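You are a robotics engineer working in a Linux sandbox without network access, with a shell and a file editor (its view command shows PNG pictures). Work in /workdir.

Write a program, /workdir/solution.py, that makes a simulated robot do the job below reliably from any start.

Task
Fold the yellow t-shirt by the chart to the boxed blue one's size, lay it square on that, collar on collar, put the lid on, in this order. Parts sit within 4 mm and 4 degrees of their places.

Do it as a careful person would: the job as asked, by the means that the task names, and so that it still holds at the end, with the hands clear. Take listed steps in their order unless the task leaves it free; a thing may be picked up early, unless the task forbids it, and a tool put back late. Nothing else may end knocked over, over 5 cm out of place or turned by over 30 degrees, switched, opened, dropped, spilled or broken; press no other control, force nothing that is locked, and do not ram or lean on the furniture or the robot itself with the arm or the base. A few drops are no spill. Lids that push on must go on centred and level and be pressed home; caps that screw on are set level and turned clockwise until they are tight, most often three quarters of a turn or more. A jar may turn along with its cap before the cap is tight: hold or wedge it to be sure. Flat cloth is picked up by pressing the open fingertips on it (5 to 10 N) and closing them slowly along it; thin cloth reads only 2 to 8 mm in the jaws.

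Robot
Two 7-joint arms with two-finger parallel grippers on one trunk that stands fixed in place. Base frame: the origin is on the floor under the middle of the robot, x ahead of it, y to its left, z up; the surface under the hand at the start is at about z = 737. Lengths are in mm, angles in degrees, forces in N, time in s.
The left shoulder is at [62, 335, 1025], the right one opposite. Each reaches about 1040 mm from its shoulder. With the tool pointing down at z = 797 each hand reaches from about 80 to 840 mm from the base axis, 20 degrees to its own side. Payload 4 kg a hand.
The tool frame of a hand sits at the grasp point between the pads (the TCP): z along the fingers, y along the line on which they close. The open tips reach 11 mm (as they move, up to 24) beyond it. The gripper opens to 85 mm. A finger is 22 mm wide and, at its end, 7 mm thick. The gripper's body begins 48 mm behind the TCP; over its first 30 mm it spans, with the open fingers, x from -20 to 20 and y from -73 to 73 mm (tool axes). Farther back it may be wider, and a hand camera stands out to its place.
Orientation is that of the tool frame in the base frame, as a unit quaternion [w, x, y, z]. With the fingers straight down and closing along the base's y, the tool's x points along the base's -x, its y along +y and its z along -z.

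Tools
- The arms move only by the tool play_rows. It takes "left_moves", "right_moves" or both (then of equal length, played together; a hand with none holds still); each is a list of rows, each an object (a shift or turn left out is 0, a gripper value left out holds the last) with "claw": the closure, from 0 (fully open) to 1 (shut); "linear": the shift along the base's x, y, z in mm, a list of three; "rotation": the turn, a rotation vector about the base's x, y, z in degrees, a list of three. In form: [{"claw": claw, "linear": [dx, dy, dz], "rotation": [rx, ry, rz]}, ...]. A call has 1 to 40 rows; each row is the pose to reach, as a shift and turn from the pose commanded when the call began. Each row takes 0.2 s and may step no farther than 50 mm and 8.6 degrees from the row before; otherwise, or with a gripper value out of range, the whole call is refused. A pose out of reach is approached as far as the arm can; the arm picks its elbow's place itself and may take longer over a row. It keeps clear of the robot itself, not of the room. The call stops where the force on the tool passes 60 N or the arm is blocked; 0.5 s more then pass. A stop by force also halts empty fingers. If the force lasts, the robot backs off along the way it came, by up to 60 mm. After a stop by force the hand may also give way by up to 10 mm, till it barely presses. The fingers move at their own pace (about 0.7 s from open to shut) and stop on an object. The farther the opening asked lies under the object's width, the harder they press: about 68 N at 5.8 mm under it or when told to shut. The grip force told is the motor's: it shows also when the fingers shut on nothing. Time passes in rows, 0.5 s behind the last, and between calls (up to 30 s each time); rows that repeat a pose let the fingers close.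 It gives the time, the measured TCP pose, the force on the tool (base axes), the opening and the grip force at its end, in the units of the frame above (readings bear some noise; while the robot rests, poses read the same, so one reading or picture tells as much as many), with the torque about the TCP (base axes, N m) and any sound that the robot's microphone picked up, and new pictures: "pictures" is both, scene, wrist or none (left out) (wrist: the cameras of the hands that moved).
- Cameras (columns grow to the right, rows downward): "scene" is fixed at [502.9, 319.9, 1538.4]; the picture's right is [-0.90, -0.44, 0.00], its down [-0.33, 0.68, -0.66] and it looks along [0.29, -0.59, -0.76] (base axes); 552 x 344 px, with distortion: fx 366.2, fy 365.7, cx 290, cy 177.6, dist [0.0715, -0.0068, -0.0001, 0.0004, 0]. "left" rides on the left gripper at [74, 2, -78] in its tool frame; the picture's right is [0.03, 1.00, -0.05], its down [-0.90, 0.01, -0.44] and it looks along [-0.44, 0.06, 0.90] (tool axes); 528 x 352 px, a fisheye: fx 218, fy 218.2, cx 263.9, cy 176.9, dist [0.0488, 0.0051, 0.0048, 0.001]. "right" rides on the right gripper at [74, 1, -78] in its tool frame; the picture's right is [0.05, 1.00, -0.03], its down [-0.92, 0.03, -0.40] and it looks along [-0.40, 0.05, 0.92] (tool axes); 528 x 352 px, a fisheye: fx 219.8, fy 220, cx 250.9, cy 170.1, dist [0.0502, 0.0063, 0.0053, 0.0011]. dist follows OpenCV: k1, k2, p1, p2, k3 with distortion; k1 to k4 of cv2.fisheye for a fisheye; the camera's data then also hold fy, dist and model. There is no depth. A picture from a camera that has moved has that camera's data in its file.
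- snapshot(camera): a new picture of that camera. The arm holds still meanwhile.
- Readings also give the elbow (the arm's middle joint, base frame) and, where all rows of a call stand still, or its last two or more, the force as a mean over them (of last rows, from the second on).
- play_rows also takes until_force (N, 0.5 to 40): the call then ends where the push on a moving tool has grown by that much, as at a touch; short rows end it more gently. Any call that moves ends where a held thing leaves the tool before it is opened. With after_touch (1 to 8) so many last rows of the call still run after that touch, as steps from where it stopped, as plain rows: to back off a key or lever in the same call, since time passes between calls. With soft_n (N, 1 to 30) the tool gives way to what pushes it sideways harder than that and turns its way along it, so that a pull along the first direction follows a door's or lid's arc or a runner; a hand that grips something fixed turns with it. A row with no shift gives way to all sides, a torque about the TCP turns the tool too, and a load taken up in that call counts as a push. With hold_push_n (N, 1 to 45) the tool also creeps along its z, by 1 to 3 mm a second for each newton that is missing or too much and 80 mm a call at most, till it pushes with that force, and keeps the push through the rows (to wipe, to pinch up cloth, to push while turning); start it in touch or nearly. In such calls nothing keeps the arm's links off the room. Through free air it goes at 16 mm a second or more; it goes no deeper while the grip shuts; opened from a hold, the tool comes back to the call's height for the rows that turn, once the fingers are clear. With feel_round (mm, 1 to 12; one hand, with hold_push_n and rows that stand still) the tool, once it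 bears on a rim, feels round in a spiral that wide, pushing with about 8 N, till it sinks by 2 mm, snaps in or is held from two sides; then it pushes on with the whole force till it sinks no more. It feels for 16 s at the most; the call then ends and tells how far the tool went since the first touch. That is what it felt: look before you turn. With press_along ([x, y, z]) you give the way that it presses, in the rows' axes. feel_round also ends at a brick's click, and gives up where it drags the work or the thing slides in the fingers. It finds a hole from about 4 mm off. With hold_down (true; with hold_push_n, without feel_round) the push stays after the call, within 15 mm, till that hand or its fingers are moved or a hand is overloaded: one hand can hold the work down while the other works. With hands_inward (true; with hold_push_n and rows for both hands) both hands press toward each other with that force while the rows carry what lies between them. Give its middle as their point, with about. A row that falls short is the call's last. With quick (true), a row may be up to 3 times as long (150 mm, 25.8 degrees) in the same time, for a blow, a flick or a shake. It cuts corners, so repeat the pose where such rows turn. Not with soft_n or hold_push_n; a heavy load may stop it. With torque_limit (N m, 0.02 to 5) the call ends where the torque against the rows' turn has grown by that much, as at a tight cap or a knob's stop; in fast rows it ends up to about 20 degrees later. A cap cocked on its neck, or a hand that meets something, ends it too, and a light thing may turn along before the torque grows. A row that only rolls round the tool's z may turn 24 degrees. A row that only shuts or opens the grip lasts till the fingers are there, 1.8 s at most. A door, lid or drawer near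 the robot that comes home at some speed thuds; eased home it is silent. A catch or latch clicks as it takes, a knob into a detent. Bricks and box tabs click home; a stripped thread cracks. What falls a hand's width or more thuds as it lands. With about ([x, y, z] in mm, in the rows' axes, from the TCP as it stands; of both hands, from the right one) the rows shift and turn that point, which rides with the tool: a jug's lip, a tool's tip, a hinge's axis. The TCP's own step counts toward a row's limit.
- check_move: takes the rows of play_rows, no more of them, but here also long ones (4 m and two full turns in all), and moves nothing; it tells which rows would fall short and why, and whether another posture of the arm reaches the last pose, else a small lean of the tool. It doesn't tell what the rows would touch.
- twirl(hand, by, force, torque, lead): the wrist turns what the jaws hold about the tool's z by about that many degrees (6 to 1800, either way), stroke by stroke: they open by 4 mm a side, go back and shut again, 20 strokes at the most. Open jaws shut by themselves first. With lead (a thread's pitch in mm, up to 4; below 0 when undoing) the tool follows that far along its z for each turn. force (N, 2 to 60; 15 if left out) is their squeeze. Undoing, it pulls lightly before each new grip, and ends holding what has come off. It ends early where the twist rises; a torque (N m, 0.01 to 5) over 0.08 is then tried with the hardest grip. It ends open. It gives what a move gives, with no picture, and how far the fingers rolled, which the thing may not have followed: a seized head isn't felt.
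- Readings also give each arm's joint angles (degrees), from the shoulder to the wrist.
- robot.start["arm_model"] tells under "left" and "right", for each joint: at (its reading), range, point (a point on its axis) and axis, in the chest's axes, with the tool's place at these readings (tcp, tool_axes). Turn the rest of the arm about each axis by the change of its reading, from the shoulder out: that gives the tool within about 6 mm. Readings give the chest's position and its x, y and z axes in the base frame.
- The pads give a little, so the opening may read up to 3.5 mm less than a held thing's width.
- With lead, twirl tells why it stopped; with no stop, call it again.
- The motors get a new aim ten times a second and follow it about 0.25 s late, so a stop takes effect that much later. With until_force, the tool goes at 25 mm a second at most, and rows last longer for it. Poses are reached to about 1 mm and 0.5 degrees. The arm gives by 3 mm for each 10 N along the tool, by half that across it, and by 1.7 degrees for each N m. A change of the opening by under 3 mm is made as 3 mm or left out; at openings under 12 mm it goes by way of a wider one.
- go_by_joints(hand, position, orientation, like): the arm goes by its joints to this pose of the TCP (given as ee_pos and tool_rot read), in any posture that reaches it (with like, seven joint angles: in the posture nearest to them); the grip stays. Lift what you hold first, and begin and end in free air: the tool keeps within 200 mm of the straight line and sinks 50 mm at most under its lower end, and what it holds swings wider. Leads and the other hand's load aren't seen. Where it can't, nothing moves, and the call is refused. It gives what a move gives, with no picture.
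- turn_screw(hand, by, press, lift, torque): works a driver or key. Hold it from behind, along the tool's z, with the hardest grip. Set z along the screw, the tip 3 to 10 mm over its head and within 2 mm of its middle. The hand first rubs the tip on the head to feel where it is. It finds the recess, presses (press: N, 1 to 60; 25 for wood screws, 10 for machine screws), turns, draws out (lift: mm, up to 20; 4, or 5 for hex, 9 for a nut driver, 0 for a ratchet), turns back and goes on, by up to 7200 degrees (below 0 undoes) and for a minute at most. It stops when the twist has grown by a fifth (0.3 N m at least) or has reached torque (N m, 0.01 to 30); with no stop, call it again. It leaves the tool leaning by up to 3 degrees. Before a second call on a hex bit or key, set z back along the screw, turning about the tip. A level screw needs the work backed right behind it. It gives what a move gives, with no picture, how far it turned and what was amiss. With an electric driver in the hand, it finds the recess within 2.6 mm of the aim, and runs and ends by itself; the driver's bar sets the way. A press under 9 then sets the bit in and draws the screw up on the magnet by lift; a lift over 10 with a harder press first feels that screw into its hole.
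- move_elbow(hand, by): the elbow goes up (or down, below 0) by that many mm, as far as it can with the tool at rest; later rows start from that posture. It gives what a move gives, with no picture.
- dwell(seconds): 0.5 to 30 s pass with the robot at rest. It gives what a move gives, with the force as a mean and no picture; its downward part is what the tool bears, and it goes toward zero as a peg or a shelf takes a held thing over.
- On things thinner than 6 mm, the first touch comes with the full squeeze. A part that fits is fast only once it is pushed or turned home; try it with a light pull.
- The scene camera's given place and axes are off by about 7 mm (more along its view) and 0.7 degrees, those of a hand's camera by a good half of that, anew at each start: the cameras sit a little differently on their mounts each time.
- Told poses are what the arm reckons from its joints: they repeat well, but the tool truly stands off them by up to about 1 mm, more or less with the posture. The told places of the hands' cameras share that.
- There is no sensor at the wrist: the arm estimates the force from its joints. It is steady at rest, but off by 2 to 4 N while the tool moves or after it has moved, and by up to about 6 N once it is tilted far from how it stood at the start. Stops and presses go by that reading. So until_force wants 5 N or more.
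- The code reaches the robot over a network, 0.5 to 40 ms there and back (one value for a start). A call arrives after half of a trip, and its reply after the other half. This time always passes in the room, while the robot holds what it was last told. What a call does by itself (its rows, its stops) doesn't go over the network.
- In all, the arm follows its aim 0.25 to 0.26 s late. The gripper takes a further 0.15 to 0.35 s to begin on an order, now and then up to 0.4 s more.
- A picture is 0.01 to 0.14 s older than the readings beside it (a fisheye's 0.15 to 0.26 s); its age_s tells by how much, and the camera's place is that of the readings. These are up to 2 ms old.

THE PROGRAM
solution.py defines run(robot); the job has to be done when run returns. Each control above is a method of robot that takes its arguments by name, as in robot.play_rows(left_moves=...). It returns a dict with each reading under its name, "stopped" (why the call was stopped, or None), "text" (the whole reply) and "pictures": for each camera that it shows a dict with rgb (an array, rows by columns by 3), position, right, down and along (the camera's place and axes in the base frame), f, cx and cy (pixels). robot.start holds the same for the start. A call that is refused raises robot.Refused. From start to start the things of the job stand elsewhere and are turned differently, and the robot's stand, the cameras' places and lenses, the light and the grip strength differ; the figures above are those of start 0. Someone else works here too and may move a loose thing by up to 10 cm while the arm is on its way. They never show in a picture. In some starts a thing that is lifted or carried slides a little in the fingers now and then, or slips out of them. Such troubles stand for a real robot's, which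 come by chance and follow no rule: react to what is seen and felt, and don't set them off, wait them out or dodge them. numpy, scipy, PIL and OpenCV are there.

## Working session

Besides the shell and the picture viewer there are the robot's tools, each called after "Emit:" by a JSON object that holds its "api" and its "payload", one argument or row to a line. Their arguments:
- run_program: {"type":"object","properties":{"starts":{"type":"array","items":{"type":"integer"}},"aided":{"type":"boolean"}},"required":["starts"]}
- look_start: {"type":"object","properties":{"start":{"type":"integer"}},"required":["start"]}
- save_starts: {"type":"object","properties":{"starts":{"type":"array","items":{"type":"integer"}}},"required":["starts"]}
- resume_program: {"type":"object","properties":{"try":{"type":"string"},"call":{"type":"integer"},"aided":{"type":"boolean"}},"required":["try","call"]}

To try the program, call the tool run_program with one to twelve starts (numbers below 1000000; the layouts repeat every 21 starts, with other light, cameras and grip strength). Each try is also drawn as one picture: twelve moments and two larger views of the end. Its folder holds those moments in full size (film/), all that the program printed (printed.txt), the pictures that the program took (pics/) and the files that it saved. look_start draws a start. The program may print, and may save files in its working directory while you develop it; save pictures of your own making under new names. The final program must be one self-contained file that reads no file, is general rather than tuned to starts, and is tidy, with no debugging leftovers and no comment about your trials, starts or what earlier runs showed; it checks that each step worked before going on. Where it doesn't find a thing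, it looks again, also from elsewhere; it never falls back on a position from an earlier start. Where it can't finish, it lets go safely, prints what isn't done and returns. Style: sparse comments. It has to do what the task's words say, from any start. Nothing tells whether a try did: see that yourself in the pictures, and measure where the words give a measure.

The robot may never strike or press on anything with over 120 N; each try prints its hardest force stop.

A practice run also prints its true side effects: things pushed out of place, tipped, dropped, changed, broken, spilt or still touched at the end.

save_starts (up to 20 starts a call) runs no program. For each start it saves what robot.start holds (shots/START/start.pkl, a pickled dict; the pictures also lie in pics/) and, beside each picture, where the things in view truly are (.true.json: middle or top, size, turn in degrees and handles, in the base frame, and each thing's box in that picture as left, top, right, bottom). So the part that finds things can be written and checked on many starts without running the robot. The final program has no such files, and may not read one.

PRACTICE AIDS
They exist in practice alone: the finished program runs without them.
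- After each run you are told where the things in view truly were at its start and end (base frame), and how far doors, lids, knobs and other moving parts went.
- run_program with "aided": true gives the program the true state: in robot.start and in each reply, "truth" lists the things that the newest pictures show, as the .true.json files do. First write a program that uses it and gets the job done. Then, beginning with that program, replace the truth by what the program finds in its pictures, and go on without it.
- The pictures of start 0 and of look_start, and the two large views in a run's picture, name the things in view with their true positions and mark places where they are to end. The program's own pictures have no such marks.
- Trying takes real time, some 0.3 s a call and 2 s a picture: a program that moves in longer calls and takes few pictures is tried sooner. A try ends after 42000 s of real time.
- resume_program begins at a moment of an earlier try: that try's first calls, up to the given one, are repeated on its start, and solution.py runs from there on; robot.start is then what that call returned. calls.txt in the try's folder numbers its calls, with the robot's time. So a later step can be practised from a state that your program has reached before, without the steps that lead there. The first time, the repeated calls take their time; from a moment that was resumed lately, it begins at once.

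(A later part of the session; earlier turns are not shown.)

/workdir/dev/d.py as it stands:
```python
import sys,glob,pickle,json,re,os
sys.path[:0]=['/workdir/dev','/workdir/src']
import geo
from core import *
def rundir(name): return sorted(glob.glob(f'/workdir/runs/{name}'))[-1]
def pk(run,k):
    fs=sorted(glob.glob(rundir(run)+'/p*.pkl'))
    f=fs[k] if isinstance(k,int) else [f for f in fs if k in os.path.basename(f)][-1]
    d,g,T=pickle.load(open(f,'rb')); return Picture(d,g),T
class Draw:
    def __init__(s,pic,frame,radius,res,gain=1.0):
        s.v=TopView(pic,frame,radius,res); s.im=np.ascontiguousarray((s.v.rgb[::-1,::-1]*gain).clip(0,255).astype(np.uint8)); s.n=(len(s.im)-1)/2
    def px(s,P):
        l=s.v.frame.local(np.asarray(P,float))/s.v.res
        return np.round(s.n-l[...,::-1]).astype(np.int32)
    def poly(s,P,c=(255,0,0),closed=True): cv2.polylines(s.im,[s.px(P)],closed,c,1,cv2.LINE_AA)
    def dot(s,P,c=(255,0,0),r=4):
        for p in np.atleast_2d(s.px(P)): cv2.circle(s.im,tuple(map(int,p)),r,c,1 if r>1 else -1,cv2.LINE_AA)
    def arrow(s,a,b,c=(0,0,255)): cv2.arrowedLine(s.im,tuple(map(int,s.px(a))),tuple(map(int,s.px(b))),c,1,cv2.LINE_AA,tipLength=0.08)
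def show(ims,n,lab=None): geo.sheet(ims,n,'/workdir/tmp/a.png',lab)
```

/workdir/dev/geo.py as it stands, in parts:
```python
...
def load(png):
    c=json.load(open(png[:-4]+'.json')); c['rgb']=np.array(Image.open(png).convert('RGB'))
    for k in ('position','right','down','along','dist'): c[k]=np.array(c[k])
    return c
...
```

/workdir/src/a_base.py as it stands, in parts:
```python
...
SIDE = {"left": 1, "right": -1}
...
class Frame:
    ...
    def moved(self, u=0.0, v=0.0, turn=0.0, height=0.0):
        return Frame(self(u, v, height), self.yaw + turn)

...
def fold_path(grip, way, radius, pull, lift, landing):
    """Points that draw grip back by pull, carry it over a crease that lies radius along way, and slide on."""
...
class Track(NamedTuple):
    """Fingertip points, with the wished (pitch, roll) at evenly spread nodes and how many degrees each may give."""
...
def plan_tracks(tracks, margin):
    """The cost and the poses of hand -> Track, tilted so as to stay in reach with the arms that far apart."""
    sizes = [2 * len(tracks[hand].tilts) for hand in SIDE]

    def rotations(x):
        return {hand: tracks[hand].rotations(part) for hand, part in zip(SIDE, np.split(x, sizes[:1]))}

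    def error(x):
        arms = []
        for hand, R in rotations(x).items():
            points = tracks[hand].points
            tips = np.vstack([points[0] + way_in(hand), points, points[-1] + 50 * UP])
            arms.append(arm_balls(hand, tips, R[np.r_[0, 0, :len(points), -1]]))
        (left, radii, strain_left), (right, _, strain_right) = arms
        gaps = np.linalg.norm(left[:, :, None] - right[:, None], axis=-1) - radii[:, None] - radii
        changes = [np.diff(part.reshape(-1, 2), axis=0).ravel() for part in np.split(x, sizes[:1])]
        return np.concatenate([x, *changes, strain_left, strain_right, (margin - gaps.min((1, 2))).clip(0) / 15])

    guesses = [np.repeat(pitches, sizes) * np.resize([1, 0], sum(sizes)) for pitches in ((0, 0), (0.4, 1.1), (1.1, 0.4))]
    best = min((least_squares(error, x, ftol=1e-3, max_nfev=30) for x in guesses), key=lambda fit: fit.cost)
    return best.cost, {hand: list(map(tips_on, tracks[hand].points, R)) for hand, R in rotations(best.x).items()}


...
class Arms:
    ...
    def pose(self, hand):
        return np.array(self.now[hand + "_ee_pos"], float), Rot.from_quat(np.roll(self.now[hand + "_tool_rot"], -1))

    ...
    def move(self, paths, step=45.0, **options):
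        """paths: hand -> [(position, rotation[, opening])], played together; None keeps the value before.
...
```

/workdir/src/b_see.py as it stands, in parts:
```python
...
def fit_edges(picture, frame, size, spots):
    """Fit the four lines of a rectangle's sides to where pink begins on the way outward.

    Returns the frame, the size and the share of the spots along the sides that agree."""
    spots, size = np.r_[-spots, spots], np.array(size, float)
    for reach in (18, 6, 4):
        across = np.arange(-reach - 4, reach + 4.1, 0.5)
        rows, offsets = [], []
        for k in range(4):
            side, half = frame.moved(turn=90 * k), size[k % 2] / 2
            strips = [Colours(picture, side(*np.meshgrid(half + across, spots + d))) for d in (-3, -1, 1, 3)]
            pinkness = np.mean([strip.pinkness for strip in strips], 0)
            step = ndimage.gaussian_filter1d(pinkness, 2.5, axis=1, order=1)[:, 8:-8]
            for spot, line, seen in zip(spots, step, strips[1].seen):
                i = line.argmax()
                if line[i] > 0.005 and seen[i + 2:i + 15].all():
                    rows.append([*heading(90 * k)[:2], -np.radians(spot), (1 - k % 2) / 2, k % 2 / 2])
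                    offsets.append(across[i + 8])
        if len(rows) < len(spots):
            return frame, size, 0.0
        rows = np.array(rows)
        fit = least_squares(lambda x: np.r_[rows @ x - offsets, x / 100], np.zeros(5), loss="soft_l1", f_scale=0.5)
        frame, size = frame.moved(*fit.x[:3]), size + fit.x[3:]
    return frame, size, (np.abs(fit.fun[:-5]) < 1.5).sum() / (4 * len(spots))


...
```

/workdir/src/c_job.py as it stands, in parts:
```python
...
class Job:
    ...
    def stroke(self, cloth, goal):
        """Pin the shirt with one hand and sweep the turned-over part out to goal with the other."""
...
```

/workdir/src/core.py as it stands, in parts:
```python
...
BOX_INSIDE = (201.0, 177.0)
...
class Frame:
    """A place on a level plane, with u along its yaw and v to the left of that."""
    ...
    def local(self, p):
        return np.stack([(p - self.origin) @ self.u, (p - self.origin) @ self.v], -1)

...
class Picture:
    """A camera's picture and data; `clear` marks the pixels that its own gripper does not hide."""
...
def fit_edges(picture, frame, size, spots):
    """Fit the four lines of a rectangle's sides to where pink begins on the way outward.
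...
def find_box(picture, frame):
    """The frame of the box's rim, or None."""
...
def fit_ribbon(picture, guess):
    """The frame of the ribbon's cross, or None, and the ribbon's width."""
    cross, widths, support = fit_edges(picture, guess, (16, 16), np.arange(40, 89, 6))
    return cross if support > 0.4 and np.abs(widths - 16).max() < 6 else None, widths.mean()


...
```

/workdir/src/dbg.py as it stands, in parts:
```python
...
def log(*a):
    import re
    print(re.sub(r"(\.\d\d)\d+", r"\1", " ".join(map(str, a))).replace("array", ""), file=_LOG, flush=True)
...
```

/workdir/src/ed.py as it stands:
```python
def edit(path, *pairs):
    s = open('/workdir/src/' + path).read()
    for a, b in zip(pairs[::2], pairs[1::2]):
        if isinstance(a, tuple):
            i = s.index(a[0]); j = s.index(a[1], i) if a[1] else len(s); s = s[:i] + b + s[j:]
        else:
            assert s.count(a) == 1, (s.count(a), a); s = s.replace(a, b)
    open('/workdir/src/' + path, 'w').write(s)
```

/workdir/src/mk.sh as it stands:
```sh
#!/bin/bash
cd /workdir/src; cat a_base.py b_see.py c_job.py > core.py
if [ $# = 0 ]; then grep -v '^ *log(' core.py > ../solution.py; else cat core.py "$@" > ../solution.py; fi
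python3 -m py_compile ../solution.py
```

```bash
cd /workdir/src && sed -n 1,330p c_job.py
```

```text
# ---------------------------------------------------------------- the job

class Job:
    def __init__(self, robot):
        self.arms = arms = Arms(robot)
        self.first = {camera: arms.picture(camera, robot.start) for camera in robot.start["pictures"]}
        self.table, self.scale = ROUGH_TABLE_Z, 1.0
        self.shirt = self.packet = self.edge = self.box = self.lid = None
        self.pile_in_box = self.pile_size = self.lid_grip = self.ribbon = None
        picture, (p, R) = self.first["right"], arms.pose("right")
        eye, along = R.inv().apply([picture.position - p, picture.axes[2]])
        top = np.arctan2(along[0], along[2]) + 0.96 * picture.data["cy"] / picture.data["fy"]
        tips = np.arctan2(11 - eye[0], 11 - eye[2])
        self.window = eye, np.degrees(top + tips) / 2, (top - tips) / 2

    # ------------------------------------------------------------ getting about

    def rest(self, hand):
        return np.array([430, 370 * SIDE[hand], self.table + 260]), tool(0)

    def withdraw(self):
        paths = {}
        for hand, (p, _) in self.arms.aim.items():
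            if p[2] < self.table + 170:
                home = unit(at(SHOULDER[hand] - p, 0))
                paths[hand] = [(at(p + 15 * home, max(p[2], self.table + 110)), None),
                               (at(p + 50 * home + (0, 50 * SIDE[hand], 0), self.table + 190), None)]
        if paths:
            self.arms.move(paths)

    def travel(self, pose=None):
        """Take the empty right hand high over the table to that pose or to rest, and the left one to rest."""
        self.withdraw()
        paths = {"left": [(*self.rest("left"), 85)], "right": [(*(pose or self.rest("right")), 85)]}
        self.arms.move(paths)
        twisted = list(filter(self.arms.is_twisted, SIDE))
        for hand in twisted:
            self.arms.go_elbow_up(hand, *self.rest(hand))
        if twisted:
            self.arms.move(paths)

    def look(self, frame, radius):
        """A picture by the right hand that shows that far round the frame's origin, from as near above as it gets."""
        eye, middle, spread = self.window
        height = min(radius / np.tan(spread), self.table + 410 - frame.origin[2])
        for back in range(0, 500, 10):
            p = frame(height=height) + back * unit(at(SHOULDER["right"] - frame.origin, 0))
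            pitch, roll = -np.degrees(np.arctan(frame.local(p) / height))
            R = tool(frame.yaw, pitch - middle, roll)
            p = p - R.apply(eye)
            if np.linalg.norm(wrist_of(p, R) - SHOULDER["right"]) < WRIST_REACH - 10:
                break
        self.travel((p, R))
        return self.arms.pictures("right")[0]

    def choose(self, options):
        """hand -> poses for the easiest of the options, each hand -> Track, that both arms can follow."""
        plans = []
        for margin in (50, 70, 35):
            plans.append(sorted((plan_tracks(tracks, margin) for tracks in options), key=lambda plan: plan[0]))
            for cost, poses in plans[-1][:2]:
                whole = {hand: [(path[0][0] + offset, path[0][1]) for offset in way_in(hand)] + path
                         for hand, path in poses.items()}
                log("plan", margin, cost, {h: [tilt_of(path[i][1]) for i in (0, len(path) // 3, 2 * len(path) // 3, -1)] for h, path in poses.items()})
                if cost < plans[-1][0][0] + 10 and self.arms.can_follow(whole):
                    return poses
        return plans[0][0][1]

    def come_down(self, cloth, poses, opening):
        """Set the hands on the cloth, unless it no longer lies as it was seen."""
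        stopped = self.arms.move({hand: [(p + offset, R, opening) for offset in way_in(hand)]
                                  for hand, (p, R) in poses.items()})
        if stopped or any(cloth.has_moved(picture) for picture in self.arms.pictures(*poses)):
            return False
        self.arms.move({hand: [pose] for hand, pose in poses.items()}, until_force=25)
        return all(self.arms.pose(hand)[0][2] < p[2] + 12 for hand, (p, _) in poses.items())

    def level(self, frame, height):
        return Frame(at(frame.origin, self.table + height), frame.yaw)

    # ------------------------------------------------------------ finding things

    def spot_yellow(self, pictures):
        views = [TopView(picture, Frame([650, -100, self.table]), 750, 10.0) for picture in pictures]
        votes = ndimage.gaussian_filter(sum(view.yellow.astype(float) for view in views), 6)
        return [Frame(views[0].points.reshape(-1, 3)[votes.argmax()])] if votes.max() > 0.4 else []

    def see_cloth(self, guesses, height, radius):
        """The yellow cloth, seen whole and from above."""
        for guess in guesses + [Frame([650, y, 0]) for y in (0, -300, 300)]:
            frame = self.level(guess, height)
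            for tries in range(3):
                cloth = Cloth(self.look(frame, radius + 25 * tries), frame)
                if cloth.area < 10000:
                    break
                middle = Frame(cloth.points.mean(0), frame.yaw)
                if middle.near(frame, 90) and (cloth.whole or tries):
                    return cloth
                frame = middle
        raise Trouble("the yellow t-shirt is not in sight")

    def see_shirt(self):
        cloth = self.see_cloth([self.shirt.moved(SHIRT_MIDDLE + 8)], 3, 195)
        self.shirt, self.scale = cloth.fit_shirt(self.level(self.shirt, 3))
        return cloth

    def see_packet(self, height, radius):
        cloth = self.see_cloth([self.packet], height, radius)
        self.packet, size = cloth.fit_rectangle()
        return cloth, size

    def locate(self, name, finder, height, guess):
        """The frame of the box or the lid, measured from straight above it, and that picture."""
        places = [(guess, 135)] * bool(guess) + [(self.edge.moved(200, v), 200) for v in (-350, -580, -100, 150)]
        for place, radius in places:
            frame = self.level(place, height)
            for _ in range(4):
                picture = self.look(frame, radius)
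                found = finder(picture, Frame(frame.origin, self.edge.yaw))
                if not found:
                    break
                if radius == 135 and found.near(frame, 12, 4):
                    return found, picture
                frame, radius = found, 135
        raise Trouble(f"the {name} is not in sight")

    def see_box(self):
        self.box, picture = self.locate("box", find_box, RIM_HEIGHT, self.box)
        return picture

    def see_lid(self):
        self.lid, _ = self.locate("lid", find_lid, LID_HEIGHT, self.lid)

    @property
    def pile(self):
        return self.level(self.box.moved(*self.pile_in_box), PILE_HEIGHT)

    def touch_table(self, cloth):
        spots = [self.level(self.shirt, 0)(u, v) for v in (230, 290, -190) for u in (60, 130)]
        p = max(spots, key=lambda spot: min(cloth.gap(spot), cloth.room(spot) / 2, 60))
        R = tool(self.shirt.yaw, easy_pitch("left", [p], self.shirt.yaw)[0])
        tcp, _ = tips_on(p, R, 36)
        self.arms.go({"left": [(tcp + 150 * UP, R, 36), (tcp + 35 * UP, R)], "right": [self.rest("right")]})
        if not self.arms.move({"left": [(tcp - 40 * UP, R)]}, until_force=6):
            raise Trouble("the table was not felt")
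        self.table += self.arms.pose("left")[0][2] - tcp[2]

    def calibrate(self):
        """See the box with the hand turned three ways, to learn how the right camera really sits."""
        rows, places = [], []
        for turn in (-75, 0, 75):
            frame = Frame(self.box.origin, azimuth(self.box.origin - SHOULDER["right"]) + turn)
            box = find_box(self.look(frame, 140), self.box)
            if not box:
                return False
            rows += list(np.c_[self.arms.pose("right")[1].as_matrix()[:2, :2], np.eye(2)])
            places += list(box.origin[:2])
        x, misfit = np.linalg.lstsq(rows, places, rcond=None)[:2]
        log("calib", x, misfit)
        if misfit.sum() > 6 or np.hypot(*x[:2]) > 15:
            return False
        self.arms.camera_error["right"][:2] += x[:2]
        return True

    def survey(self):
        self.arms.go({hand: self.arms.swing(hand, self.rest(hand)[0], 0) for hand in SIDE})
        cloth = self.see_cloth(self.spot_yellow(self.first.values()), 3, 250)
        self.shirt, _ = cloth.fit_shirt()
        self.touch_table(cloth)
        for u in (100, 30, 160):
            hem = self.level(self.shirt, 0)
            self.edge = self.edge or find_edge(self.look(hem.moved(u), 190), hem)
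        if not self.edge:
            raise Trouble("the table's edge is not in sight")
        for _ in range(3):
            self.see_box()
            if self.calibrate():
                break
        found = find_pile(self.see_box(), self.box) or find_pile(self.look(self.box.moved(turn=40), 160), self.box)
        if not found:
            raise Trouble("the blue t-shirt is not in sight")
        pile, self.pile_size = found
        self.pile_in_box = *self.box.local(pile.origin), pile.yaw - self.box.yaw

    # ------------------------------------------------------------ laying the shirt flat

    def stroke(self, cloth, goal):
        """Pin the shirt with one hand and sweep the turned-over part out to goal with the other."""
        gap = cloth.gap(goal)
        crease = cloth.outline[np.linalg.norm(cloth.outline - goal, axis=1) < 1.2 * gap + 10]
        way = unit(goal - crease.mean(0))
        track = at(goal, self.table + 3.5) + np.outer(np.arange(-2 * gap - 15, -0.55 * gap), way)
        track = track[:max(np.cumprod(cloth.room(track) > 22).sum(), 2)]
        places = cloth.view.points[cloth.view.depth(cloth.mask) > 35]
        apart = cKDTree(track).query(places)[0]
        behind = (goal - places) @ way / np.linalg.norm(goal - places, axis=1)
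        pin = at(places[np.argmax(behind + np.minimum(apart, 130) / 200 + apart / 3000)], self.table - 1)
        # Cloth that is let go taut springs away, so the sweep ends short of the goal and backs off as it rises.
        back = track[-1] - np.outer((8, 25, 40), way) + np.outer((10, 22, 50), UP)
        sweep, options = np.vstack([np.linspace(track[0], track[-1], len(track) // 20 + 2), back]), []
        for (hand, holder), turn, pin_turn in product(OTHER.items(), (90, -90), (0, 70)):
            outward = azimuth(track[0] - SHOULDER[hand])
            yaw, pin_yaw = outward + wrap(azimuth(way) + turn - outward), self.shirt.yaw + pin_turn * SIDE[holder]
            if abs(yaw - outward) < 125:
                options.append({hand: Track(sweep, yaw, [(0, 0)] * 2, [(40, 30)] * 2),
                                holder: Track(np.tile(pin, (len(sweep), 1)), pin_yaw, [(0, 0)], [(40, 40)])})
        poses = self.choose(options)
        if self.come_down(cloth, {hand: path[0] for hand, path in poses.items()}, 0):
            self.arms.move({hand: path[1:] for hand, path in poses.items()})

    def spread(self, sides):
        """Smooth the shirt until the given sides lie flat. Returns the cloth as it then lies."""
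        marks = np.vstack([SHIRT_MARKS * (1, side, 1) for side in sides])
        for strokes in range(8):
            cloth = self.see_shirt()
            goals = self.shirt(*self.scale * marks.T[:2])
            excess = cloth.gap(goals) - marks[:, 2]
            log("gaps", cloth.gap(goals))
            if excess.max() < 2 * strokes:
                return cloth
            self.stroke(cloth, goals[np.argmax(cloth.gap(goals) * (excess > 0))])
        raise Trouble("the t-shirt would not lie flat")

    # ------------------------------------------------------------ folding

    def pinch(self, cloth, grips, outward, span):
        """Pinch up cloth at hand -> (point, rotation). The inner finger stays put, so the shirt is not dragged."""
        def pose(hand, opening):
            p, R = grips[hand]
            return tips_on(at(p + outward * opening / 2, self.table - 2.5), R, opening)

        if not self.come_down(cloth, {hand: pose(hand, span) for hand in grips}, span):
            return False
        openings = np.linspace(span, 0, 5)[1:]
        self.arms.move({hand: [(*pose(hand, o), o) for o in openings] + [(None, None)] for hand in grips})
        if all(map(self.arms.holds, grips)):
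            return True
        self.release(outward)
        return False

    def release(self, way):
        """Open while sliding on, so that the trailing finger wipes the pinched edge flat."""
        paths = {}
        for hand, (p, R) in self.arms.aim.items():
            p = at(p, max(p[2], tips_on(at(p, self.table + 6), R)[0][2]))
            steps = ((3, 1), (6, 2), (12, 3), (25, 4), (46, 9), (30, 50))
            paths[hand] = [(p + along * way + height * UP, R, 30) for along, height in steps]
        self.arms.move(paths)

    def turn_over(self, cloth, options, way, span):
        """Pinch an edge, carry it along a fold path and let it go; if a hand loses it, lay it back."""
        poses = self.choose(options)
        if not self.pinch(cloth, {hand: (tips_of(*path[0]), path[0][1]) for hand, path in poses.items()}, -way, span):
            return False
        arcs = {hand: path[PULL_STEPS:-1] for hand, path in poses.items()}
        stopped = self.arms.move({hand: path[1:-1] for hand, path in poses.items()}, step=20)
        if not stopped and all(map(self.arms.holds, SIDE)):
            self.release(way)
            return True
        reached = np.argmin(sum(np.linalg.norm([p - self.arms.pose(hand)[0] for p, _ in arc], axis=1)
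                                for hand, arc in arcs.items()))
        self.arms.move({hand: arc[reached::-1] for hand, arc in arcs.items()})
        self.release(-way)
        return False

    def fold_side(self, side, last):
        half = self.pile_size[1] / 2
        tilts, give = [(0, 0), (0, 0), (0, 16 * side), (0, 34 * side)], [(40, 0), (40, 15), (40, 30), (40, 30)]
        for tries in range(5):
            cloth = self.spread([side] if last else [side, -side])
            shirt, way = self.level(self.shirt, 0), -side * self.shirt.v
            tuck = cloth.gap(shirt(0, side * self.scale * HALF_SHIRT[0, 1]))
            sleeve, hem = self.scale * np.array([(266, 181), (max(36, 24 + tuck), 109)]) - (0, 2 * tries)
            # The first fold also draws the shirt away from the box, to make room for the second.
            room = cloth.room(shirt(sleeve[0], -side * sleeve[1]))
            pull = 0 if last or room > 80 else 92 - room
            # The hem end is folded a little narrower, as it ends up under the collar end.
            far, near = (Track(fold_path(shirt(u, side * v), way, v - crease, pull, 5, 10 + u / 33), shirt.yaw, tilts, give)
                         for u, v, crease in ((*sleeve, half + 6), (*hem, half + 1)))
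            if not self.turn_over(cloth, [{hand: far, other: near} for hand, other in OTHER.items()], way, 46):
                continue
            self.shirt = self.shirt.moved(v=side * pull)
            if last:
                self.packet = self.shirt.moved(SHIRT_MIDDLE)
                reach = self.see_packet(7, 200)[1][1] / 2
            else:
                outline = self.see_shirt().outline
                reach = np.percentile(side * self.shirt.local(outline)[:, 1], 90)
            log("reach", reach, half)
            if abs(reach - half) < 18:
                return
        raise Trouble("a side would not fold in neatly")

    def fold_hem(self):
        for _ in range(6):
            cloth, (length, width) = self.see_packet(7, 200)
            hem, crease = self.level(self.packet.moved(-length / 2), 0), length / 2
            if self.edge.local(hem.origin)[0] < 0:
                missing = self.scale * HALF_SHIRT[-1, 0] + 25 - self.edge.local(hem(length))[0]
                self.slide(hem.moved(length - 50), hem.moved(length - 50 + missing))
                continue
            # Drawing the strip nearer first keeps its collar in reach.
            most = max(self.edge.local(hem(crease))[0] - 15, 95)
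            options = [{hand: Track(fold_path(hem(28, side * (width / 2 - 26)), hem.u, crease - 28, most - less, 18, 20),
                                    hem.yaw + 90 * side, [(-12, 0), (-16, 0), (-16, 0), (-16, 34 * side)],
                                    [(40, 0), (40, 40), (40, 40), (40, 30)]) for hand, side in SIDE.items()}
                       for less in (75, 40, 0)]
            if self.turn_over(cloth, options, hem.u, 40):
                hands = np.mean([tips_of(*pose) for pose in self.arms.aim.values()], 0)
                self.packet = Frame(hands, hem.yaw).moved(-crease / 2)
                return
        raise Trouble("the hem would not fold up")

    def fold(self):
        self.fold_side(1, last=False)
        self.fold_side(-1, last=True)
        self.fold_hem()

    # ------------------------------------------------------------ into the box

    def slide(self, start, goal):
        """Press the open fingertips on the folded shirt and slide it from one frame to another."""
        yaw = self.edge.yaw
        pitches = {hand: easy_pitch(hand, [start.origin, goal.origin], yaw) for hand in SIDE}
        hand = min(SIDE, key=lambda hand: pitches[hand][1])
        (p, R), end = (tips_on(f(height=2), tool(yaw + f.yaw - start.yaw, pitches[hand][0]), 70) for f in (start, goal))
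        self.arms.go({hand: [(p + 120 * UP, R, 70), (p + 33 * UP, R)], OTHER[hand]: [self.rest(OTHER[hand])]})
        self.arms.move({hand: [(p, R)]}, until_force=6)
        self.arms.move({hand: [(at(end[0], self.arms.aim[hand][0][2]), end[1])]}, step=18)
        self.packet = goal.moved(*start.local(self.packet.origin), self.packet.yaw - start.yaw)
```

```bash
cd /workdir/src && sed -n 331,700p c_job.py
```

```text
    def clamp(self, grip):
        """Take the overhanging fold by its faces and lift it till the packet hangs."""
        def pose(u, v, height, roll):
            return tips_at(grip(u, v, height), tool(grip.yaw + 90, 0, -roll))

        approach = [pose(-52, -60, 130, 30), pose(-57, 0, 70, 55), pose(-52, 0, 4, 76), pose(0, 0, 0, 76)]
        self.arms.move({"right": [pose(0, -60, 200, 0)]})
        self.arms.go_elbow_up("right", *approach[0])
        if not self.arms.move({"right": approach[1:]}):
            self.arms.move({"right": [(*pose(0, 0, 3 * k, 76), 85 - 85 * k / 4) for k in (1, 2, 3, 4, 4)]})
        if not self.arms.holds("right"):
            self.arms.move({"right": [(*step, 85) for step in approach[-2::-1]]})
            return False
        # Fingers that stay flatter than the packet keep its sides from curling under.
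        self.arms.move({"right": [pose(5, 0, 60, 76), pose(25, 0, 125, 65), pose(48, -30, 175, 40), pose(48, -60, 205, 0)]},
                       step=24)
        return self.arms.holds("right")

    def pick_up(self):
        """Slide the packet's fold out over the table's edge and take it. Returns its hanging and its whole length."""
        length = 0
        for _ in range(8):
            cloth, size = self.see_packet(14, 140)
            # What overhangs droops and looks short, so the fold is reckoned from the far end.
            length = max(length, size[0])
            if np.abs((length, size[1]) - self.pile_size).max() > 35:
                raise Trouble("the folded t-shirt is not the blue one's size")
            fold = self.level(self.packet.moved(size[0] / 2 - length), 0)
            self.edge = find_edge(cloth.picture, self.edge.moved(80, self.edge.local(fold.origin)[1])) or self.edge
            overhang = -self.edge.local(fold.origin)[0]
            log("overhang", overhang, length - size[0])
            if not OVERHANG - 7 < overhang < OVERHANG + 10:
                aside = np.clip(min(fold.origin[1], cloth.room(cloth.outline).min() - 70), 0, 120)
                shift = (overhang - OVERHANG) * self.edge.u - aside * self.edge.v
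                self.slide(fold.moved(115), Frame(fold(115) + shift, fold.yaw))
            elif self.clamp(fold.moved(overhang - 5)):
                return length - overhang + 5, length
        raise Trouble("the folded t-shirt could not be taken up")

    def lay_in(self):
        """Draw the hanging packet in over the box's rim at the collar end and lay it back, so that it ends face up."""
        def pose(u, height, roll):
            return leaning("right", self.pile(u, 0, height), self.pile.yaw - 90, roll)

        self.see_box()
        free, length = self.pick_up()
        halfway = (self.arms.aim["right"][0] + pose(150, free + 62, 0)[0]) / 2
        path = [(halfway, tool((self.packet.yaw + self.pile.yaw) / 2))]
        for _ in range(3):
            self.arms.go({"right": path + [pose(150, free + 62, 0)]}, step=20)
            box = find_box(self.arms.pictures("right")[0], self.box)
            if not box or not box.near(self.box, 130, 45) or box.near(self.box, 15, 4):
                break
            self.box, path = box, []
        if not self.arms.holds("right"):
            raise Trouble("the folded t-shirt slipped out of the hand")
        end = length / 2 + LAY_SHIFT - free
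        self.arms.move({"right": [pose(150, free + 22, 0), pose(90, free + 10, 10), pose(end + 68, 0.85 * free, 20),
                                  pose(end + 45, 0.65 * free, 30), pose(end + 18, 45, 40), pose(end, 26, 40)]}, step=20)
        p, R = self.arms.aim["right"]
        self.arms.move({"right": [(p - R.apply([0, 0, back]), R, 34) for back in (0, 0, 30, 80)]}, step=15)
        self.square_up()

    def square_up(self):
        """Nudge the packet until it lies square on the blue shirt."""
        for nudges in range(3):
            cloth = Cloth(self.see_box(), self.level(self.pile, PILE_HEIGHT + 20), 250)
            if cloth.area < 10000:
                raise Trouble("the yellow t-shirt is not in the box")
            packet, size = cloth.fit_rectangle()
            log("RESULT", self.pile.local(packet.origin), packet.yaw - self.pile.yaw, size, self.pile_size)
            if packet.near(self.pile, 3.5, 2.5) or not packet.near(self.pile, 70) or nudges == 2:
                break
            error = np.r_[self.pile.local(packet.origin), packet.yaw - self.pile.yaw]
            # The soft packet springs back, so the fingers go a little past the place.
            self.slide(self.level(packet, PILE_HEIGHT), self.pile.moved(*-error.clip(-4, 4)))
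        if (np.abs(self.pile.local(packet.origin)) + np.abs(size - self.pile_size) / 2).max() > 25:
            raise Trouble("the yellow t-shirt does not lie square on the blue one")

    # ------------------------------------------------------------ the lid

    def grip_lid(self):
        """Take the lid by its bow, noting how the camera then sees the ribbon. Tells whether it is held."""
        arms, lid = self.arms, self.lid
        R = tool(lid.yaw, easy_pitch("right", [at(f.origin, self.table + 130) for f in (lid, self.box)], lid.yaw, 8)[0])
        tcp, _ = tips_on(lid.origin, R, 45)
        arms.go({"right": [(tcp + 100 * UP, R, 70)]})
        if not arms.move({"right": [(tcp - 12 * UP, R)]}, until_force=5):
            return False
        touch = at(tcp, arms.pose("right")[0][2])
        arms.go({"right": [(touch + 8 * UP, R)]})
        self.lid = lid.moved(height=touch[2] - tips_on(lid.origin, R, 70)[0][2])
        self.lid_grip = self.lid, *arms.aim["right"]
        self.ribbon = cross, _ = fit_ribbon(arms.pictures("right")[0], self.lid)
        if not cross or not cross.near(lid, 10, 5):
            return False
        arms.move({"right": [(None, None, 0)]})
        return arms.opening("right") > 20

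    def move_lid(self, places, **options):
        """Move the held lid through (frame, height over the table). Tells whether it is still held."""
        lid, p, R = self.lid_grip
        path = [(self.level(frame, LID_HEIGHT + height)(*lid.local(p), p[2] - lid.origin[2]),
                 Rot.from_euler("z", frame.yaw - lid.yaw, degrees=True) * R) for frame, height in places]
        bow = self.arms.opening("right")
        self.arms.move({"right": path}, step=30, **options)
        self.arms.call("dwell", seconds=0.5)
        return self.arms.opening("right") > max(bow / 2, 5)

    def seat_lid(self):
        """Lower the held lid over the box, allowing for how it has slid in the fingers. Tells whether it went home."""
        if not self.move_lid([(self.lid, LID_LIFT), (self.box, LID_LIFT)]):
            return False
        (cross, width), picture = self.ribbon, self.arms.pictures("right")[0]
        over = self.level(self.box, LID_HEIGHT + LID_LIFT)
        expected = over.moved(*self.lid.local(cross.origin), cross.yaw - self.lid.yaw)
        seen, seen_width = fit_ribbon(picture, expected)
        if not seen:
            return False
        # A lid that has sunk in the fingers shows a narrower ribbon.
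        held = Frame(picture.position + (seen.origin - picture.position) * width / seen_width, seen.yaw)
        goal = self.box.moved(*held.local(expected.origin), expected.yaw - held.yaw)
        log("inhand", held.local(expected.origin), expected.yaw - held.yaw, held.origin[2] - expected.origin[2])
        below = self.arms.pose("right")[0][2] - held.origin[2]
        kept = self.move_lid([(goal, LID_LIFT - 15), (goal, -10)], until_force=10)
        log("SEAT", self.arms.pose("right")[0][2] - below - self.lid.origin[2], self.lid.origin[2] - self.table)
        return kept and self.arms.pose("right")[0][2] - below < self.lid.origin[2] + 18

    def put_lid_on(self):
        self.lid = find_lid(self.see_box(), self.level(self.box, LID_HEIGHT))
        parking, home = None, False
        for _ in range(8):
            self.see_lid()
            log("LID", self.box.local(self.lid.origin), self.lid.yaw - self.box.yaw)
            if home and self.lid.near(self.box, 8, 4):
                return
            beside = not self.lid.near(self.box, 190)
            if beside and parking:
                self.see_box()
            held = self.grip_lid()
            # A lid that has fallen onto something is first stood level on the table again.
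            level = beside and self.lid.origin[2] < self.table + LID_HEIGHT + 15
            parking = self.lid if level or not parking else parking
            home = held and level and self.seat_lid()
            if not home and self.arms.holds("right"):
                if self.move_lid([(self.box if level else self.lid, LID_LIFT + 15), (parking, LID_LIFT + 15)]):
                    self.move_lid([(parking, -10)], until_force=6)
            self.arms.move({"right": [(None, None, 70)]})
            self.lid = Frame(self.arms.aim["right"][0], self.box.yaw if home else self.lid.yaw)
            self.arms.move({"right": [(self.lid(height=60), None)]})
        raise Trouble("the lid would not go on")

    def let_go(self):
        """Set down whatever is still held and take the hands away."""
        for hand in filter(self.arms.holds, SIDE):
            p = self.arms.aim[hand][0]
            self.arms.move({hand: [(at(p, min(p[2], self.table + 60)), None)]}, until_force=6)
            self.arms.move({hand: [(None, None, 70)]})
        self.travel()


def run(robot):
    job = Job(robot)
    steps = {"find the things": job.survey, "fold the yellow t-shirt": job.fold,
             "lay it on the blue one": job.lay_in, "put the lid on": job.put_lid_on}
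    try:
        for name in list(steps):
            steps[name]()
            del steps[name]
    except Exception as trouble:
        print(f"Stopped: {trouble}. Not done: {', '.join(steps)}.")
    job.let_go()
```

```bash
cd /workdir && grep -n "find_box" runs/032_start28/log.txt | head -20; cat dev/t_see.py | head -60; nproc; ls runs | wc -l; du -sh runs
```

```text
30:#16 === find_box -> F([ 397.8 -578.1  784.5], -36.4)
35:#19 === find_box -> F([ 397.1 -577.4  784.5], -36.5)
41:#22 === find_box -> F([ 400.4 -582.3  784.5], -36.4)
46:#25 === find_box -> F([ 397.4 -577.4  784.5], -36.4)
51:#28 === find_box -> F([ 387.4 -585.9  784.5], -36.8)
58:#31 === find_box -> F([ 392.4 -584.2  784.5], -36.8)
64:#34 === find_box -> F([ 400.3 -582.7  784.5], -36.4)
69:#37 === find_box -> F([ 392.  -584.7  784.5], -36.8)
74:#40 === find_box -> F([ 392.  -579.5  784.5], -36.4)
81:#43 === find_box -> F([ 396.9 -578.1  784.5], -36.4)
87:#46 === find_box -> F([ 400.6 -582.2  784.5], -36.4)
92:#49 === find_box -> F([ 397.1 -577.6  784.5], -36.4)
97:#52 === find_box -> F([ 387.4 -586.3  784.5], -36.7)
104:#55 === find_box -> F([ 392.4 -584.   784.5], -36.8)
import sys,time; sys.path.insert(0,'dev')
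from d import *
np.set_printoptions(precision=1,suppress=True)
S=[1,2,3,4,5,6,7,10,11,13,15,18]
def err(r,t):
    if r is None: return None
    f=Frame(t['centre'],t['yaw']+90); r=r[0] if isinstance(r,tuple) else r; return f"{f.local(r.origin)} {wrap(r.yaw-f.yaw):.1f}"
for i in S:
    run=f'014_start{i}'
    pic,T=pk(run,-1); y=T['yellow']; tz=T['white']['foot_top_z'][0]; B,L=T['baby'],T['white']
    t=time.time()
    print(i,'lid',err(find_lid(pic,Frame(at(L['centre'],tz+75))),L),L['size'],end=' | ')
    pic,_=pk(run,-2); b=find_box(pic,Frame(at(B['centre'],tz+41))); print('box',err(b,B),end=' | '); print(err(find_pile(pic,b),B))
    print('    obl lid',err(find_lid(pic,Frame(at(B['centre'],tz+75))),L),end=' | ')
    pic,_=pk(run,'p005_right'); print('ov lid',err(find_lid(pic,Frame(at(B['centre'],tz+75))),L),'ov box',err(find_box(pic,Frame(at(B['centre'],tz+41))),B),end=' | ')
    pic,_=pk(run,-3); print('sh box',err(find_box(pic,Frame(at(B['centre'],tz+41))),B))
    sh,sc=Cloth(pic,Frame(at(y['centre'],tz+3))).fit_shirt(); print('    ',round(wrap(sh.yaw-azimuth(np.array(y['neck'])-y['centre']))),end=' '); e=find_edge(pic,sh.moved(height=-3)); print(sh.local(e.origin),round(e.yaw-sh.yaw,1),round(time.time()-t,1))
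2
164
3.7G	runs
```

```bash
cd /workdir && cat > dev/t_box.py <<'EOF'
import sys,time; sys.path.insert(0,'/workdir/dev')
from d import *
import core
np.set_printoptions(precision=1,suppress=True)
# collect (file, guess) once
cache='/workdir/tmp/boxcases.pk'
if not os.path.exists(cache):
    cases=[]
    for rd in sorted(glob.glob('/workdir/runs/0[23]*_start*')):
        if not os.path.exists(rd+'/log.txt'): continue
        for m in re.finditer(r'#(\d+) === find_box -> F\(\[ *(\S+) +(\S+) +(\S+) *\], (\S+)\)',open(rd+'/log.txt').read()):
            f=f'{rd}/p{int(m[1]):03d}_right.pkl'
            if os.path.exists(f): cases.append((f,[float(m[i]) for i in (2,3,4)],float(m[5])))
    print(len(cases))
    import random; random.seed(1)
    cases=[c for c in cases if '032_start28' in c[0]]+random.sample(cases,min(420,len(cases)))
    out=[]; fe=core.fit_edges
    for f,o,y in cases:
        d,g,T=pickle.load(open(f,'rb')); pic=Picture(d,g); got=[]
        core.fit_edges=lambda p,fr,s,sp:(got.append(fr),fe(p,fr,s,sp))[1]
        core.find_box(pic,Frame(o,y)); out.append((f,got[0].origin,got[0].yaw))
    core.fit_edges=fe
    pickle.dump(out,open(cache,'wb'))
res=[]
for f,o,y in pickle.load(open(cache,'rb')):
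    d,g,T=pickle.load(open(f,'rb')); pic=Picture(d,g); gs=Frame(o,y)
    b,s,sup=fit_edges(pic,gs,BOX_INSIDE,np.arange(16,73,8))
    res.append((f,gs.local(b.origin),b.yaw-gs.yaw,s,sup,max(s)/min(s)))
r=np.array([x[5] for x in res]); print('ratio',np.percentile(r,[0,1,5,50,95,99,100]).round(3).tolist())
print('support',np.percentile([x[4] for x in res],[0,1,5,25,50]).round(2).tolist())
print('shift',np.percentile([abs(x[1]).max() for x in res],[50,90,99,100]))
print('size',np.percentile([max(x[3]) for x in res],[0,1,50,99,100]),np.percentile([min(x[3]) for x in res],[0,1,50,99,100]))
for x in res:
    if abs(x[5]/1.135-1)>0.025 or x[4]<0.75: print(x[0][14:],x[1],round(x[2],1),x[3],round(x[4],2),round(x[5],3))
EOF
time python3 dev/t_box.py
```

```text
799
ratio [1.033, 1.04, 1.128, 1.135, 1.137, 1.143, 1.17]
support [0.56, 0.66, 0.83, 1.0, 1.0]
shift [0.  0.1 6.  8.1]
size [188.3 193.2 201.6 211.5 211.9] [166.1 170.4 177.7 194.7 196.3]
032_start28/p019_right.pkl [ 0.3 -8.1] 1.3 [202.2 194.5] 0.83 1.04
032_start28/p028_right.pkl [ 0.2 -5.9] 1.3 [203.  195.1] 0.83 1.04
032_start28/p031_right.pkl [ 0.2 -6.1] 1.3 [202.3 194.8] 0.84 1.039
032_start28/p037_right.pkl [ 0.1 -6. ] 1.2 [202.7 196.3] 0.86 1.033
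032_start28/p052_right.pkl [ 0.1 -6.1] 1.3 [203.  195.6] 0.84 1.038
032_start28/p055_right.pkl [ 0.2 -6. ] 1.2 [202.1 194.4] 0.84 1.039
025_start4/p148_right.pkl [-0.1  0. ] 1.7 [201.9 177.1] 0.73 1.14
027_start46/p094_right.pkl [0.6 0.2] 1.4 [201.3 183. ] 0.56 1.1
027_start41/p118_right.pkl [ 0.3 -0. ] -0.8 [204.2 175.7] 0.73 1.162
026_start11/p108_right.pkl [1.7 0.1] 1.3 [200.2 173.9] 0.69 1.151
032_start28/p028_right.pkl [ 0.2 -5.9] 1.3 [203.  195.1] 0.83 1.04
027_start40/p097_right.pkl [ 5.9 -0.1] -1.9 [208.9 178.6] 0.69 1.17
026_start25/p094_right.pkl [ 0. -0.] 1.6 [199.8 175.8] 0.72 1.136
025_start12/p091_right.pkl [-0.3  0. ] 1.8 [200.8 185.2] 0.58 1.085
025_start18/p101_right.pkl [0. 0.] 1.9 [203.2 179.7] 0.72 1.131
026_start7/p108_right.pkl [0.1 0. ] 1.0 [200.9 185.6] 0.73 1.083
032_start28/p055_right.pkl [ 0.2 -6. ] 1.2 [202.1 194.4] 0.84 1.039
026_start3/p097_right.pkl [-0. -0.] -1.2 [203.3 175.8] 0.64 1.157
027_start48/p105_right.pkl [0.1 0. ] -0.5 [196.3 173.2] 0.64 1.134
025_start15/p111_right.pkl [0. 0.] 0.1 [206.5 185.1] 0.58 1.115
032_start28/p019_right.pkl [ 0.3 -8.1] 1.3 [202.2 194.5] 0.83 1.04
real	0m59.478s
user	0m58.135s
sys	0m2.267s
```

```bash
cd /workdir/src && cat > /tmp/e.py <<'EOF'
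import sys; sys.path.insert(0,'/workdir/src')
from ed import edit
edit('b_see.py', """                i = line.argmax()
                if line[i] > 0.005""", """                i = np.argmax(line > max(0.35 * line.max(), 0.005))
                i += line[i:i + 7].argmax()
                if line[i] > 0.005""")
edit('b_see.py', "to where pink begins on the way outward.", "to where pink first begins on the way outward.")
EOF
python3 /tmp/e.py && ./mk.sh && cd .. && python3 dev/t_box.py
```

```text
ratio [1.085, 1.116, 1.131, 1.135, 1.137, 1.142, 1.15]
support [0.58, 0.7, 0.89, 1.0, 1.0]
shift [0.  0.2 2.3 6.4]
size [188.3 193.1 201.5 211.5 211.9] [165.8 170.4 177.6 186.4 187.5]
025_start4/p148_right.pkl [-0. -0.] 1.7 [201.8 177.1] 0.73 1.139
027_start46/p094_right.pkl [0.4 0.3] 1.5 [201.2 182.7] 0.67 1.101
026_start11/p108_right.pkl [ 2.3 -0. ] 1.3 [199.9 173.7] 0.69 1.15
026_start25/p094_right.pkl [ 0.  -0.1] 1.6 [199.9 175.7] 0.72 1.137
025_start12/p091_right.pkl [-0.3  0.1] 1.7 [200.9 185.1] 0.58 1.085
026_start7/p108_right.pkl [ 0.6 -0.3] 0.9 [200.7 185. ] 0.75 1.085
027_start48/p105_right.pkl [ 0.2 -0.2] -0.5 [196.3 172.8] 0.66 1.136
025_start15/p111_right.pkl [0.  0.8] 0.0 [206.6 183.6] 0.62 1.125
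```

```bash
cd /workdir && cat > dev/t_rib.py <<'EOF'
import sys,time; sys.path.insert(0,'/workdir/dev')
from d import *
np.set_printoptions(precision=1,suppress=True)
n=0; D=[]
for rd in sorted(glob.glob('/workdir/runs/02[567]*_start*')):
    for m in re.finditer(r'#(\d+) === fit_ribbon -> \(F\(\[ *(\S+) +(\S+) +(\S+) *\], (\S+)\), (\S+)\)',open(rd+'/log.txt').read()):
        f=f'{rd}/p{int(m[1]):03d}_right.pkl'
        if not os.path.exists(f): continue
        d,g,T=pickle.load(open(f,'rb')); old=Frame([float(m[i]) for i in (2,3,4)],float(m[5]))
        new,w=fit_ribbon(Picture(d,g),old.moved(*np.random.uniform(-7,7,2),np.random.uniform(-3,3)))
        if not new: print(f,'None'); continue
        e=[*old.local(new.origin),new.yaw-old.yaw,w-float(m[6])]; D.append(e)
        if np.abs(e).max()>0.7: print(f,np.array(e))
print(len(D),np.abs(D).max(0))
EOF
python3 dev/t_rib.py
```

```text
/workdir/runs/026_start14/p117_right.pkl [-0.2 -0.  -0.  -0.7]
/workdir/runs/026_start16/p117_right.pkl [-1.5 -0.1  0.  -1.4]
/workdir/runs/026_start4/p130_right.pkl [ 0.   0.2 -0.1 -0.7]
/workdir/runs/026_start5/p114_right.pkl [ 0.   0.2 -0.1 -0.9]
/workdir/runs/027_start41/p134_right.pkl [ 0.   0.3  0.  -0.8]
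/workdir/runs/027_start43/p124_right.pkl [-0.2  0.3  0.1 -1.4]
/workdir/runs/027_start51/p110_right.pkl [ 0.   0.1  0.1 -0.9]
146 [1.5 0.4 0.1 1.4]
```

```bash
cd /workdir/src && sed -i 's/i += line\[i:i + 7\].argmax()/i += line[i:i + 15].argmax()/' b_see.py && ./mk.sh && cd .. && python3 dev/t_rib.py && python3 dev/t_box.py
```

```text
/workdir/runs/027_start59/p121_right.pkl [ 1.   0.   0.1 -1. ]
146 [1.  0.2 0.1 1. ]
ratio [1.083, 1.114, 1.131, 1.135, 1.137, 1.14, 1.151]
support [0.56, 0.69, 0.88, 1.0, 1.0]
shift [0.  0.1 2.3 6.1]
size [188.3 193.2 201.5 211.5 211.9] [166.1 170.4 177.7 186.4 187.5]
025_start4/p148_right.pkl [-0.1  0. ] 1.7 [201.9 177.1] 0.73 1.14
027_start46/p094_right.pkl [0.6 0.2] 1.4 [201.3 183. ] 0.56 1.1
026_start11/p108_right.pkl [1.7 0.1] 1.3 [200.2 173.9] 0.69 1.151
027_start40/p097_right.pkl [1.8 0.3] -1.9 [200.6 178. ] 0.7 1.127
026_start25/p094_right.pkl [ 0. -0.] 1.6 [199.8 175.8] 0.72 1.136
025_start12/p091_right.pkl [-0.3  0. ] 1.8 [200.8 185.2] 0.58 1.085
025_start18/p101_right.pkl [0. 0.] 1.9 [203.2 179.7] 0.72 1.131
026_start7/p108_right.pkl [0.1 0. ] 1.0 [200.9 185.6] 0.73 1.083
026_start3/p097_right.pkl [-2.1  0.2] -1.1 [199.1 175.5] 0.69 1.134
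027_start48/p105_right.pkl [0.1 0. ] -0.5 [196.3 173.2] 0.64 1.134
025_start15/p111_right.pkl [0. 0.] 0.1 [206.5 185.1] 0.58 1.115
```

```bash
cd /workdir && for d in runs/02[567]_start* runs/034_start*; do grep -h "^gaps" $d/log.txt | tr -d '[]' | awk '{m=0; for(i=2;i<=NF;i++) if($i>m) m=$i; print m}'; done | sort -n | tail -8; grep -n 'log(' src/c_job.py src/b_see.py src/a_base.py | cut -c1-80; awk 'length>120{print FILENAME": "FNR": "length}' solution.py
```

```text
90.1
92.1
94.
104.3
105.6
106.5
108.1
108.1
src/c_job.py:64:                log("plan", margin, cost, {h: [tilt_of(path[i][1
src/c_job.py:159:        log("calib", x, misfit)
src/c_job.py:218:            log("gaps", cloth.gap(goals))
src/c_job.py:289:            log("reach", reach, half)
src/c_job.py:362:            log("overhang", overhang, length - size[0])
src/c_job.py:402:            log("RESULT", self.pile.local(packet.origin), packe
src/c_job.py:454:        log("inhand", held.local(expected.origin), expected.yaw
src/c_job.py:457:        log("SEAT", self.arms.pose("right")[0][2] - below - sel
src/c_job.py:465:            log("LID", self.box.local(self.lid.origin), self.li
src/b_see.py:54:        r, g, b = np.moveaxis(np.log(self.rgb + 10), -1, 0)
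solution.py: 183: 121
solution.py: 872: 124
solution.py: 897: 121
solution.py: 939: 124
```

```bash
cd /workdir/src && cat > /tmp/e.py <<'EOF'
import sys; sys.path.insert(0,'/workdir/src')
from ed import edit
edit('a_base.py', """    guesses = [np.repeat(pitches, sizes) * np.resize([1, 0], sum(sizes)) for pitches in ((0, 0), (0.4, 1.1), (1.1, 0.4))]
""", """    guesses = [np.repeat(pitch, sizes) * np.resize([1, 0], sum(sizes)) for pitch in ((0, 0), (0.4, 1.1), (1.1, 0.4))]
""")
edit('c_job.py', """                return cloth
            self.stroke(""", """                return cloth
            if excess.max() > 160:
                break
            self.stroke(""")
edit('c_job.py', "for hand, path in poses.items()}, step=20)", "for hand, path in poses.items()}, step=30)")
edit('c_job.py', """            far, near = (Track(fold_path(shirt(u, side * v), way, v - crease, pull, 5, 10 + u / 33), shirt.yaw, tilts, give)
                         for u, v, crease in ((*sleeve, half + 6), (*hem, half + 1)))
""", """            paths = [fold_path(shirt(u, side * v), way, v - crease, pull, 5, 10 + u / 33)
                     for u, v, crease in ((*sleeve, half + 6), (*hem, half + 1))]
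            far, near = (Track(path, shirt.yaw, tilts, give) for path in paths)
""")
edit('c_job.py', """            options = [{hand: Track(fold_path(hem(28, side * (width / 2 - 26)), hem.u, crease - 28, most - less, 18, 20),
""", """            grips = {hand: hem(28, side * (width / 2 - 26)) for hand, side in SIDE.items()}
            options = [{hand: Track(fold_path(grips[hand], hem.u, crease - 28, most - less, 18, 20),
""")
edit('c_job.py', """        self.arms.move({"right": [pose(5, 0, 60, 76), pose(25, 0, 125, 65), pose(48, -30, 175, 40), pose(48, -60, 205, 0)]},
                       step=24)
""", """        lift = [pose(5, 0, 60, 76), pose(25, 0, 125, 65), pose(48, -30, 175, 40), pose(48, -60, 205, 0)]
        self.arms.move({"right": lift}, step=24)
""")
EOF
python3 /tmp/e.py && ./mk.sh && cd .. && awk 'length>120{print FILENAME": "FNR": "length}' solution.py; grep -n "log(" solution.py; wc -l solution.py
```

```text
364:        r, g, b = np.moveaxis(np.log(self.rgb + 10), -1, 0)
1095 solution.py
```

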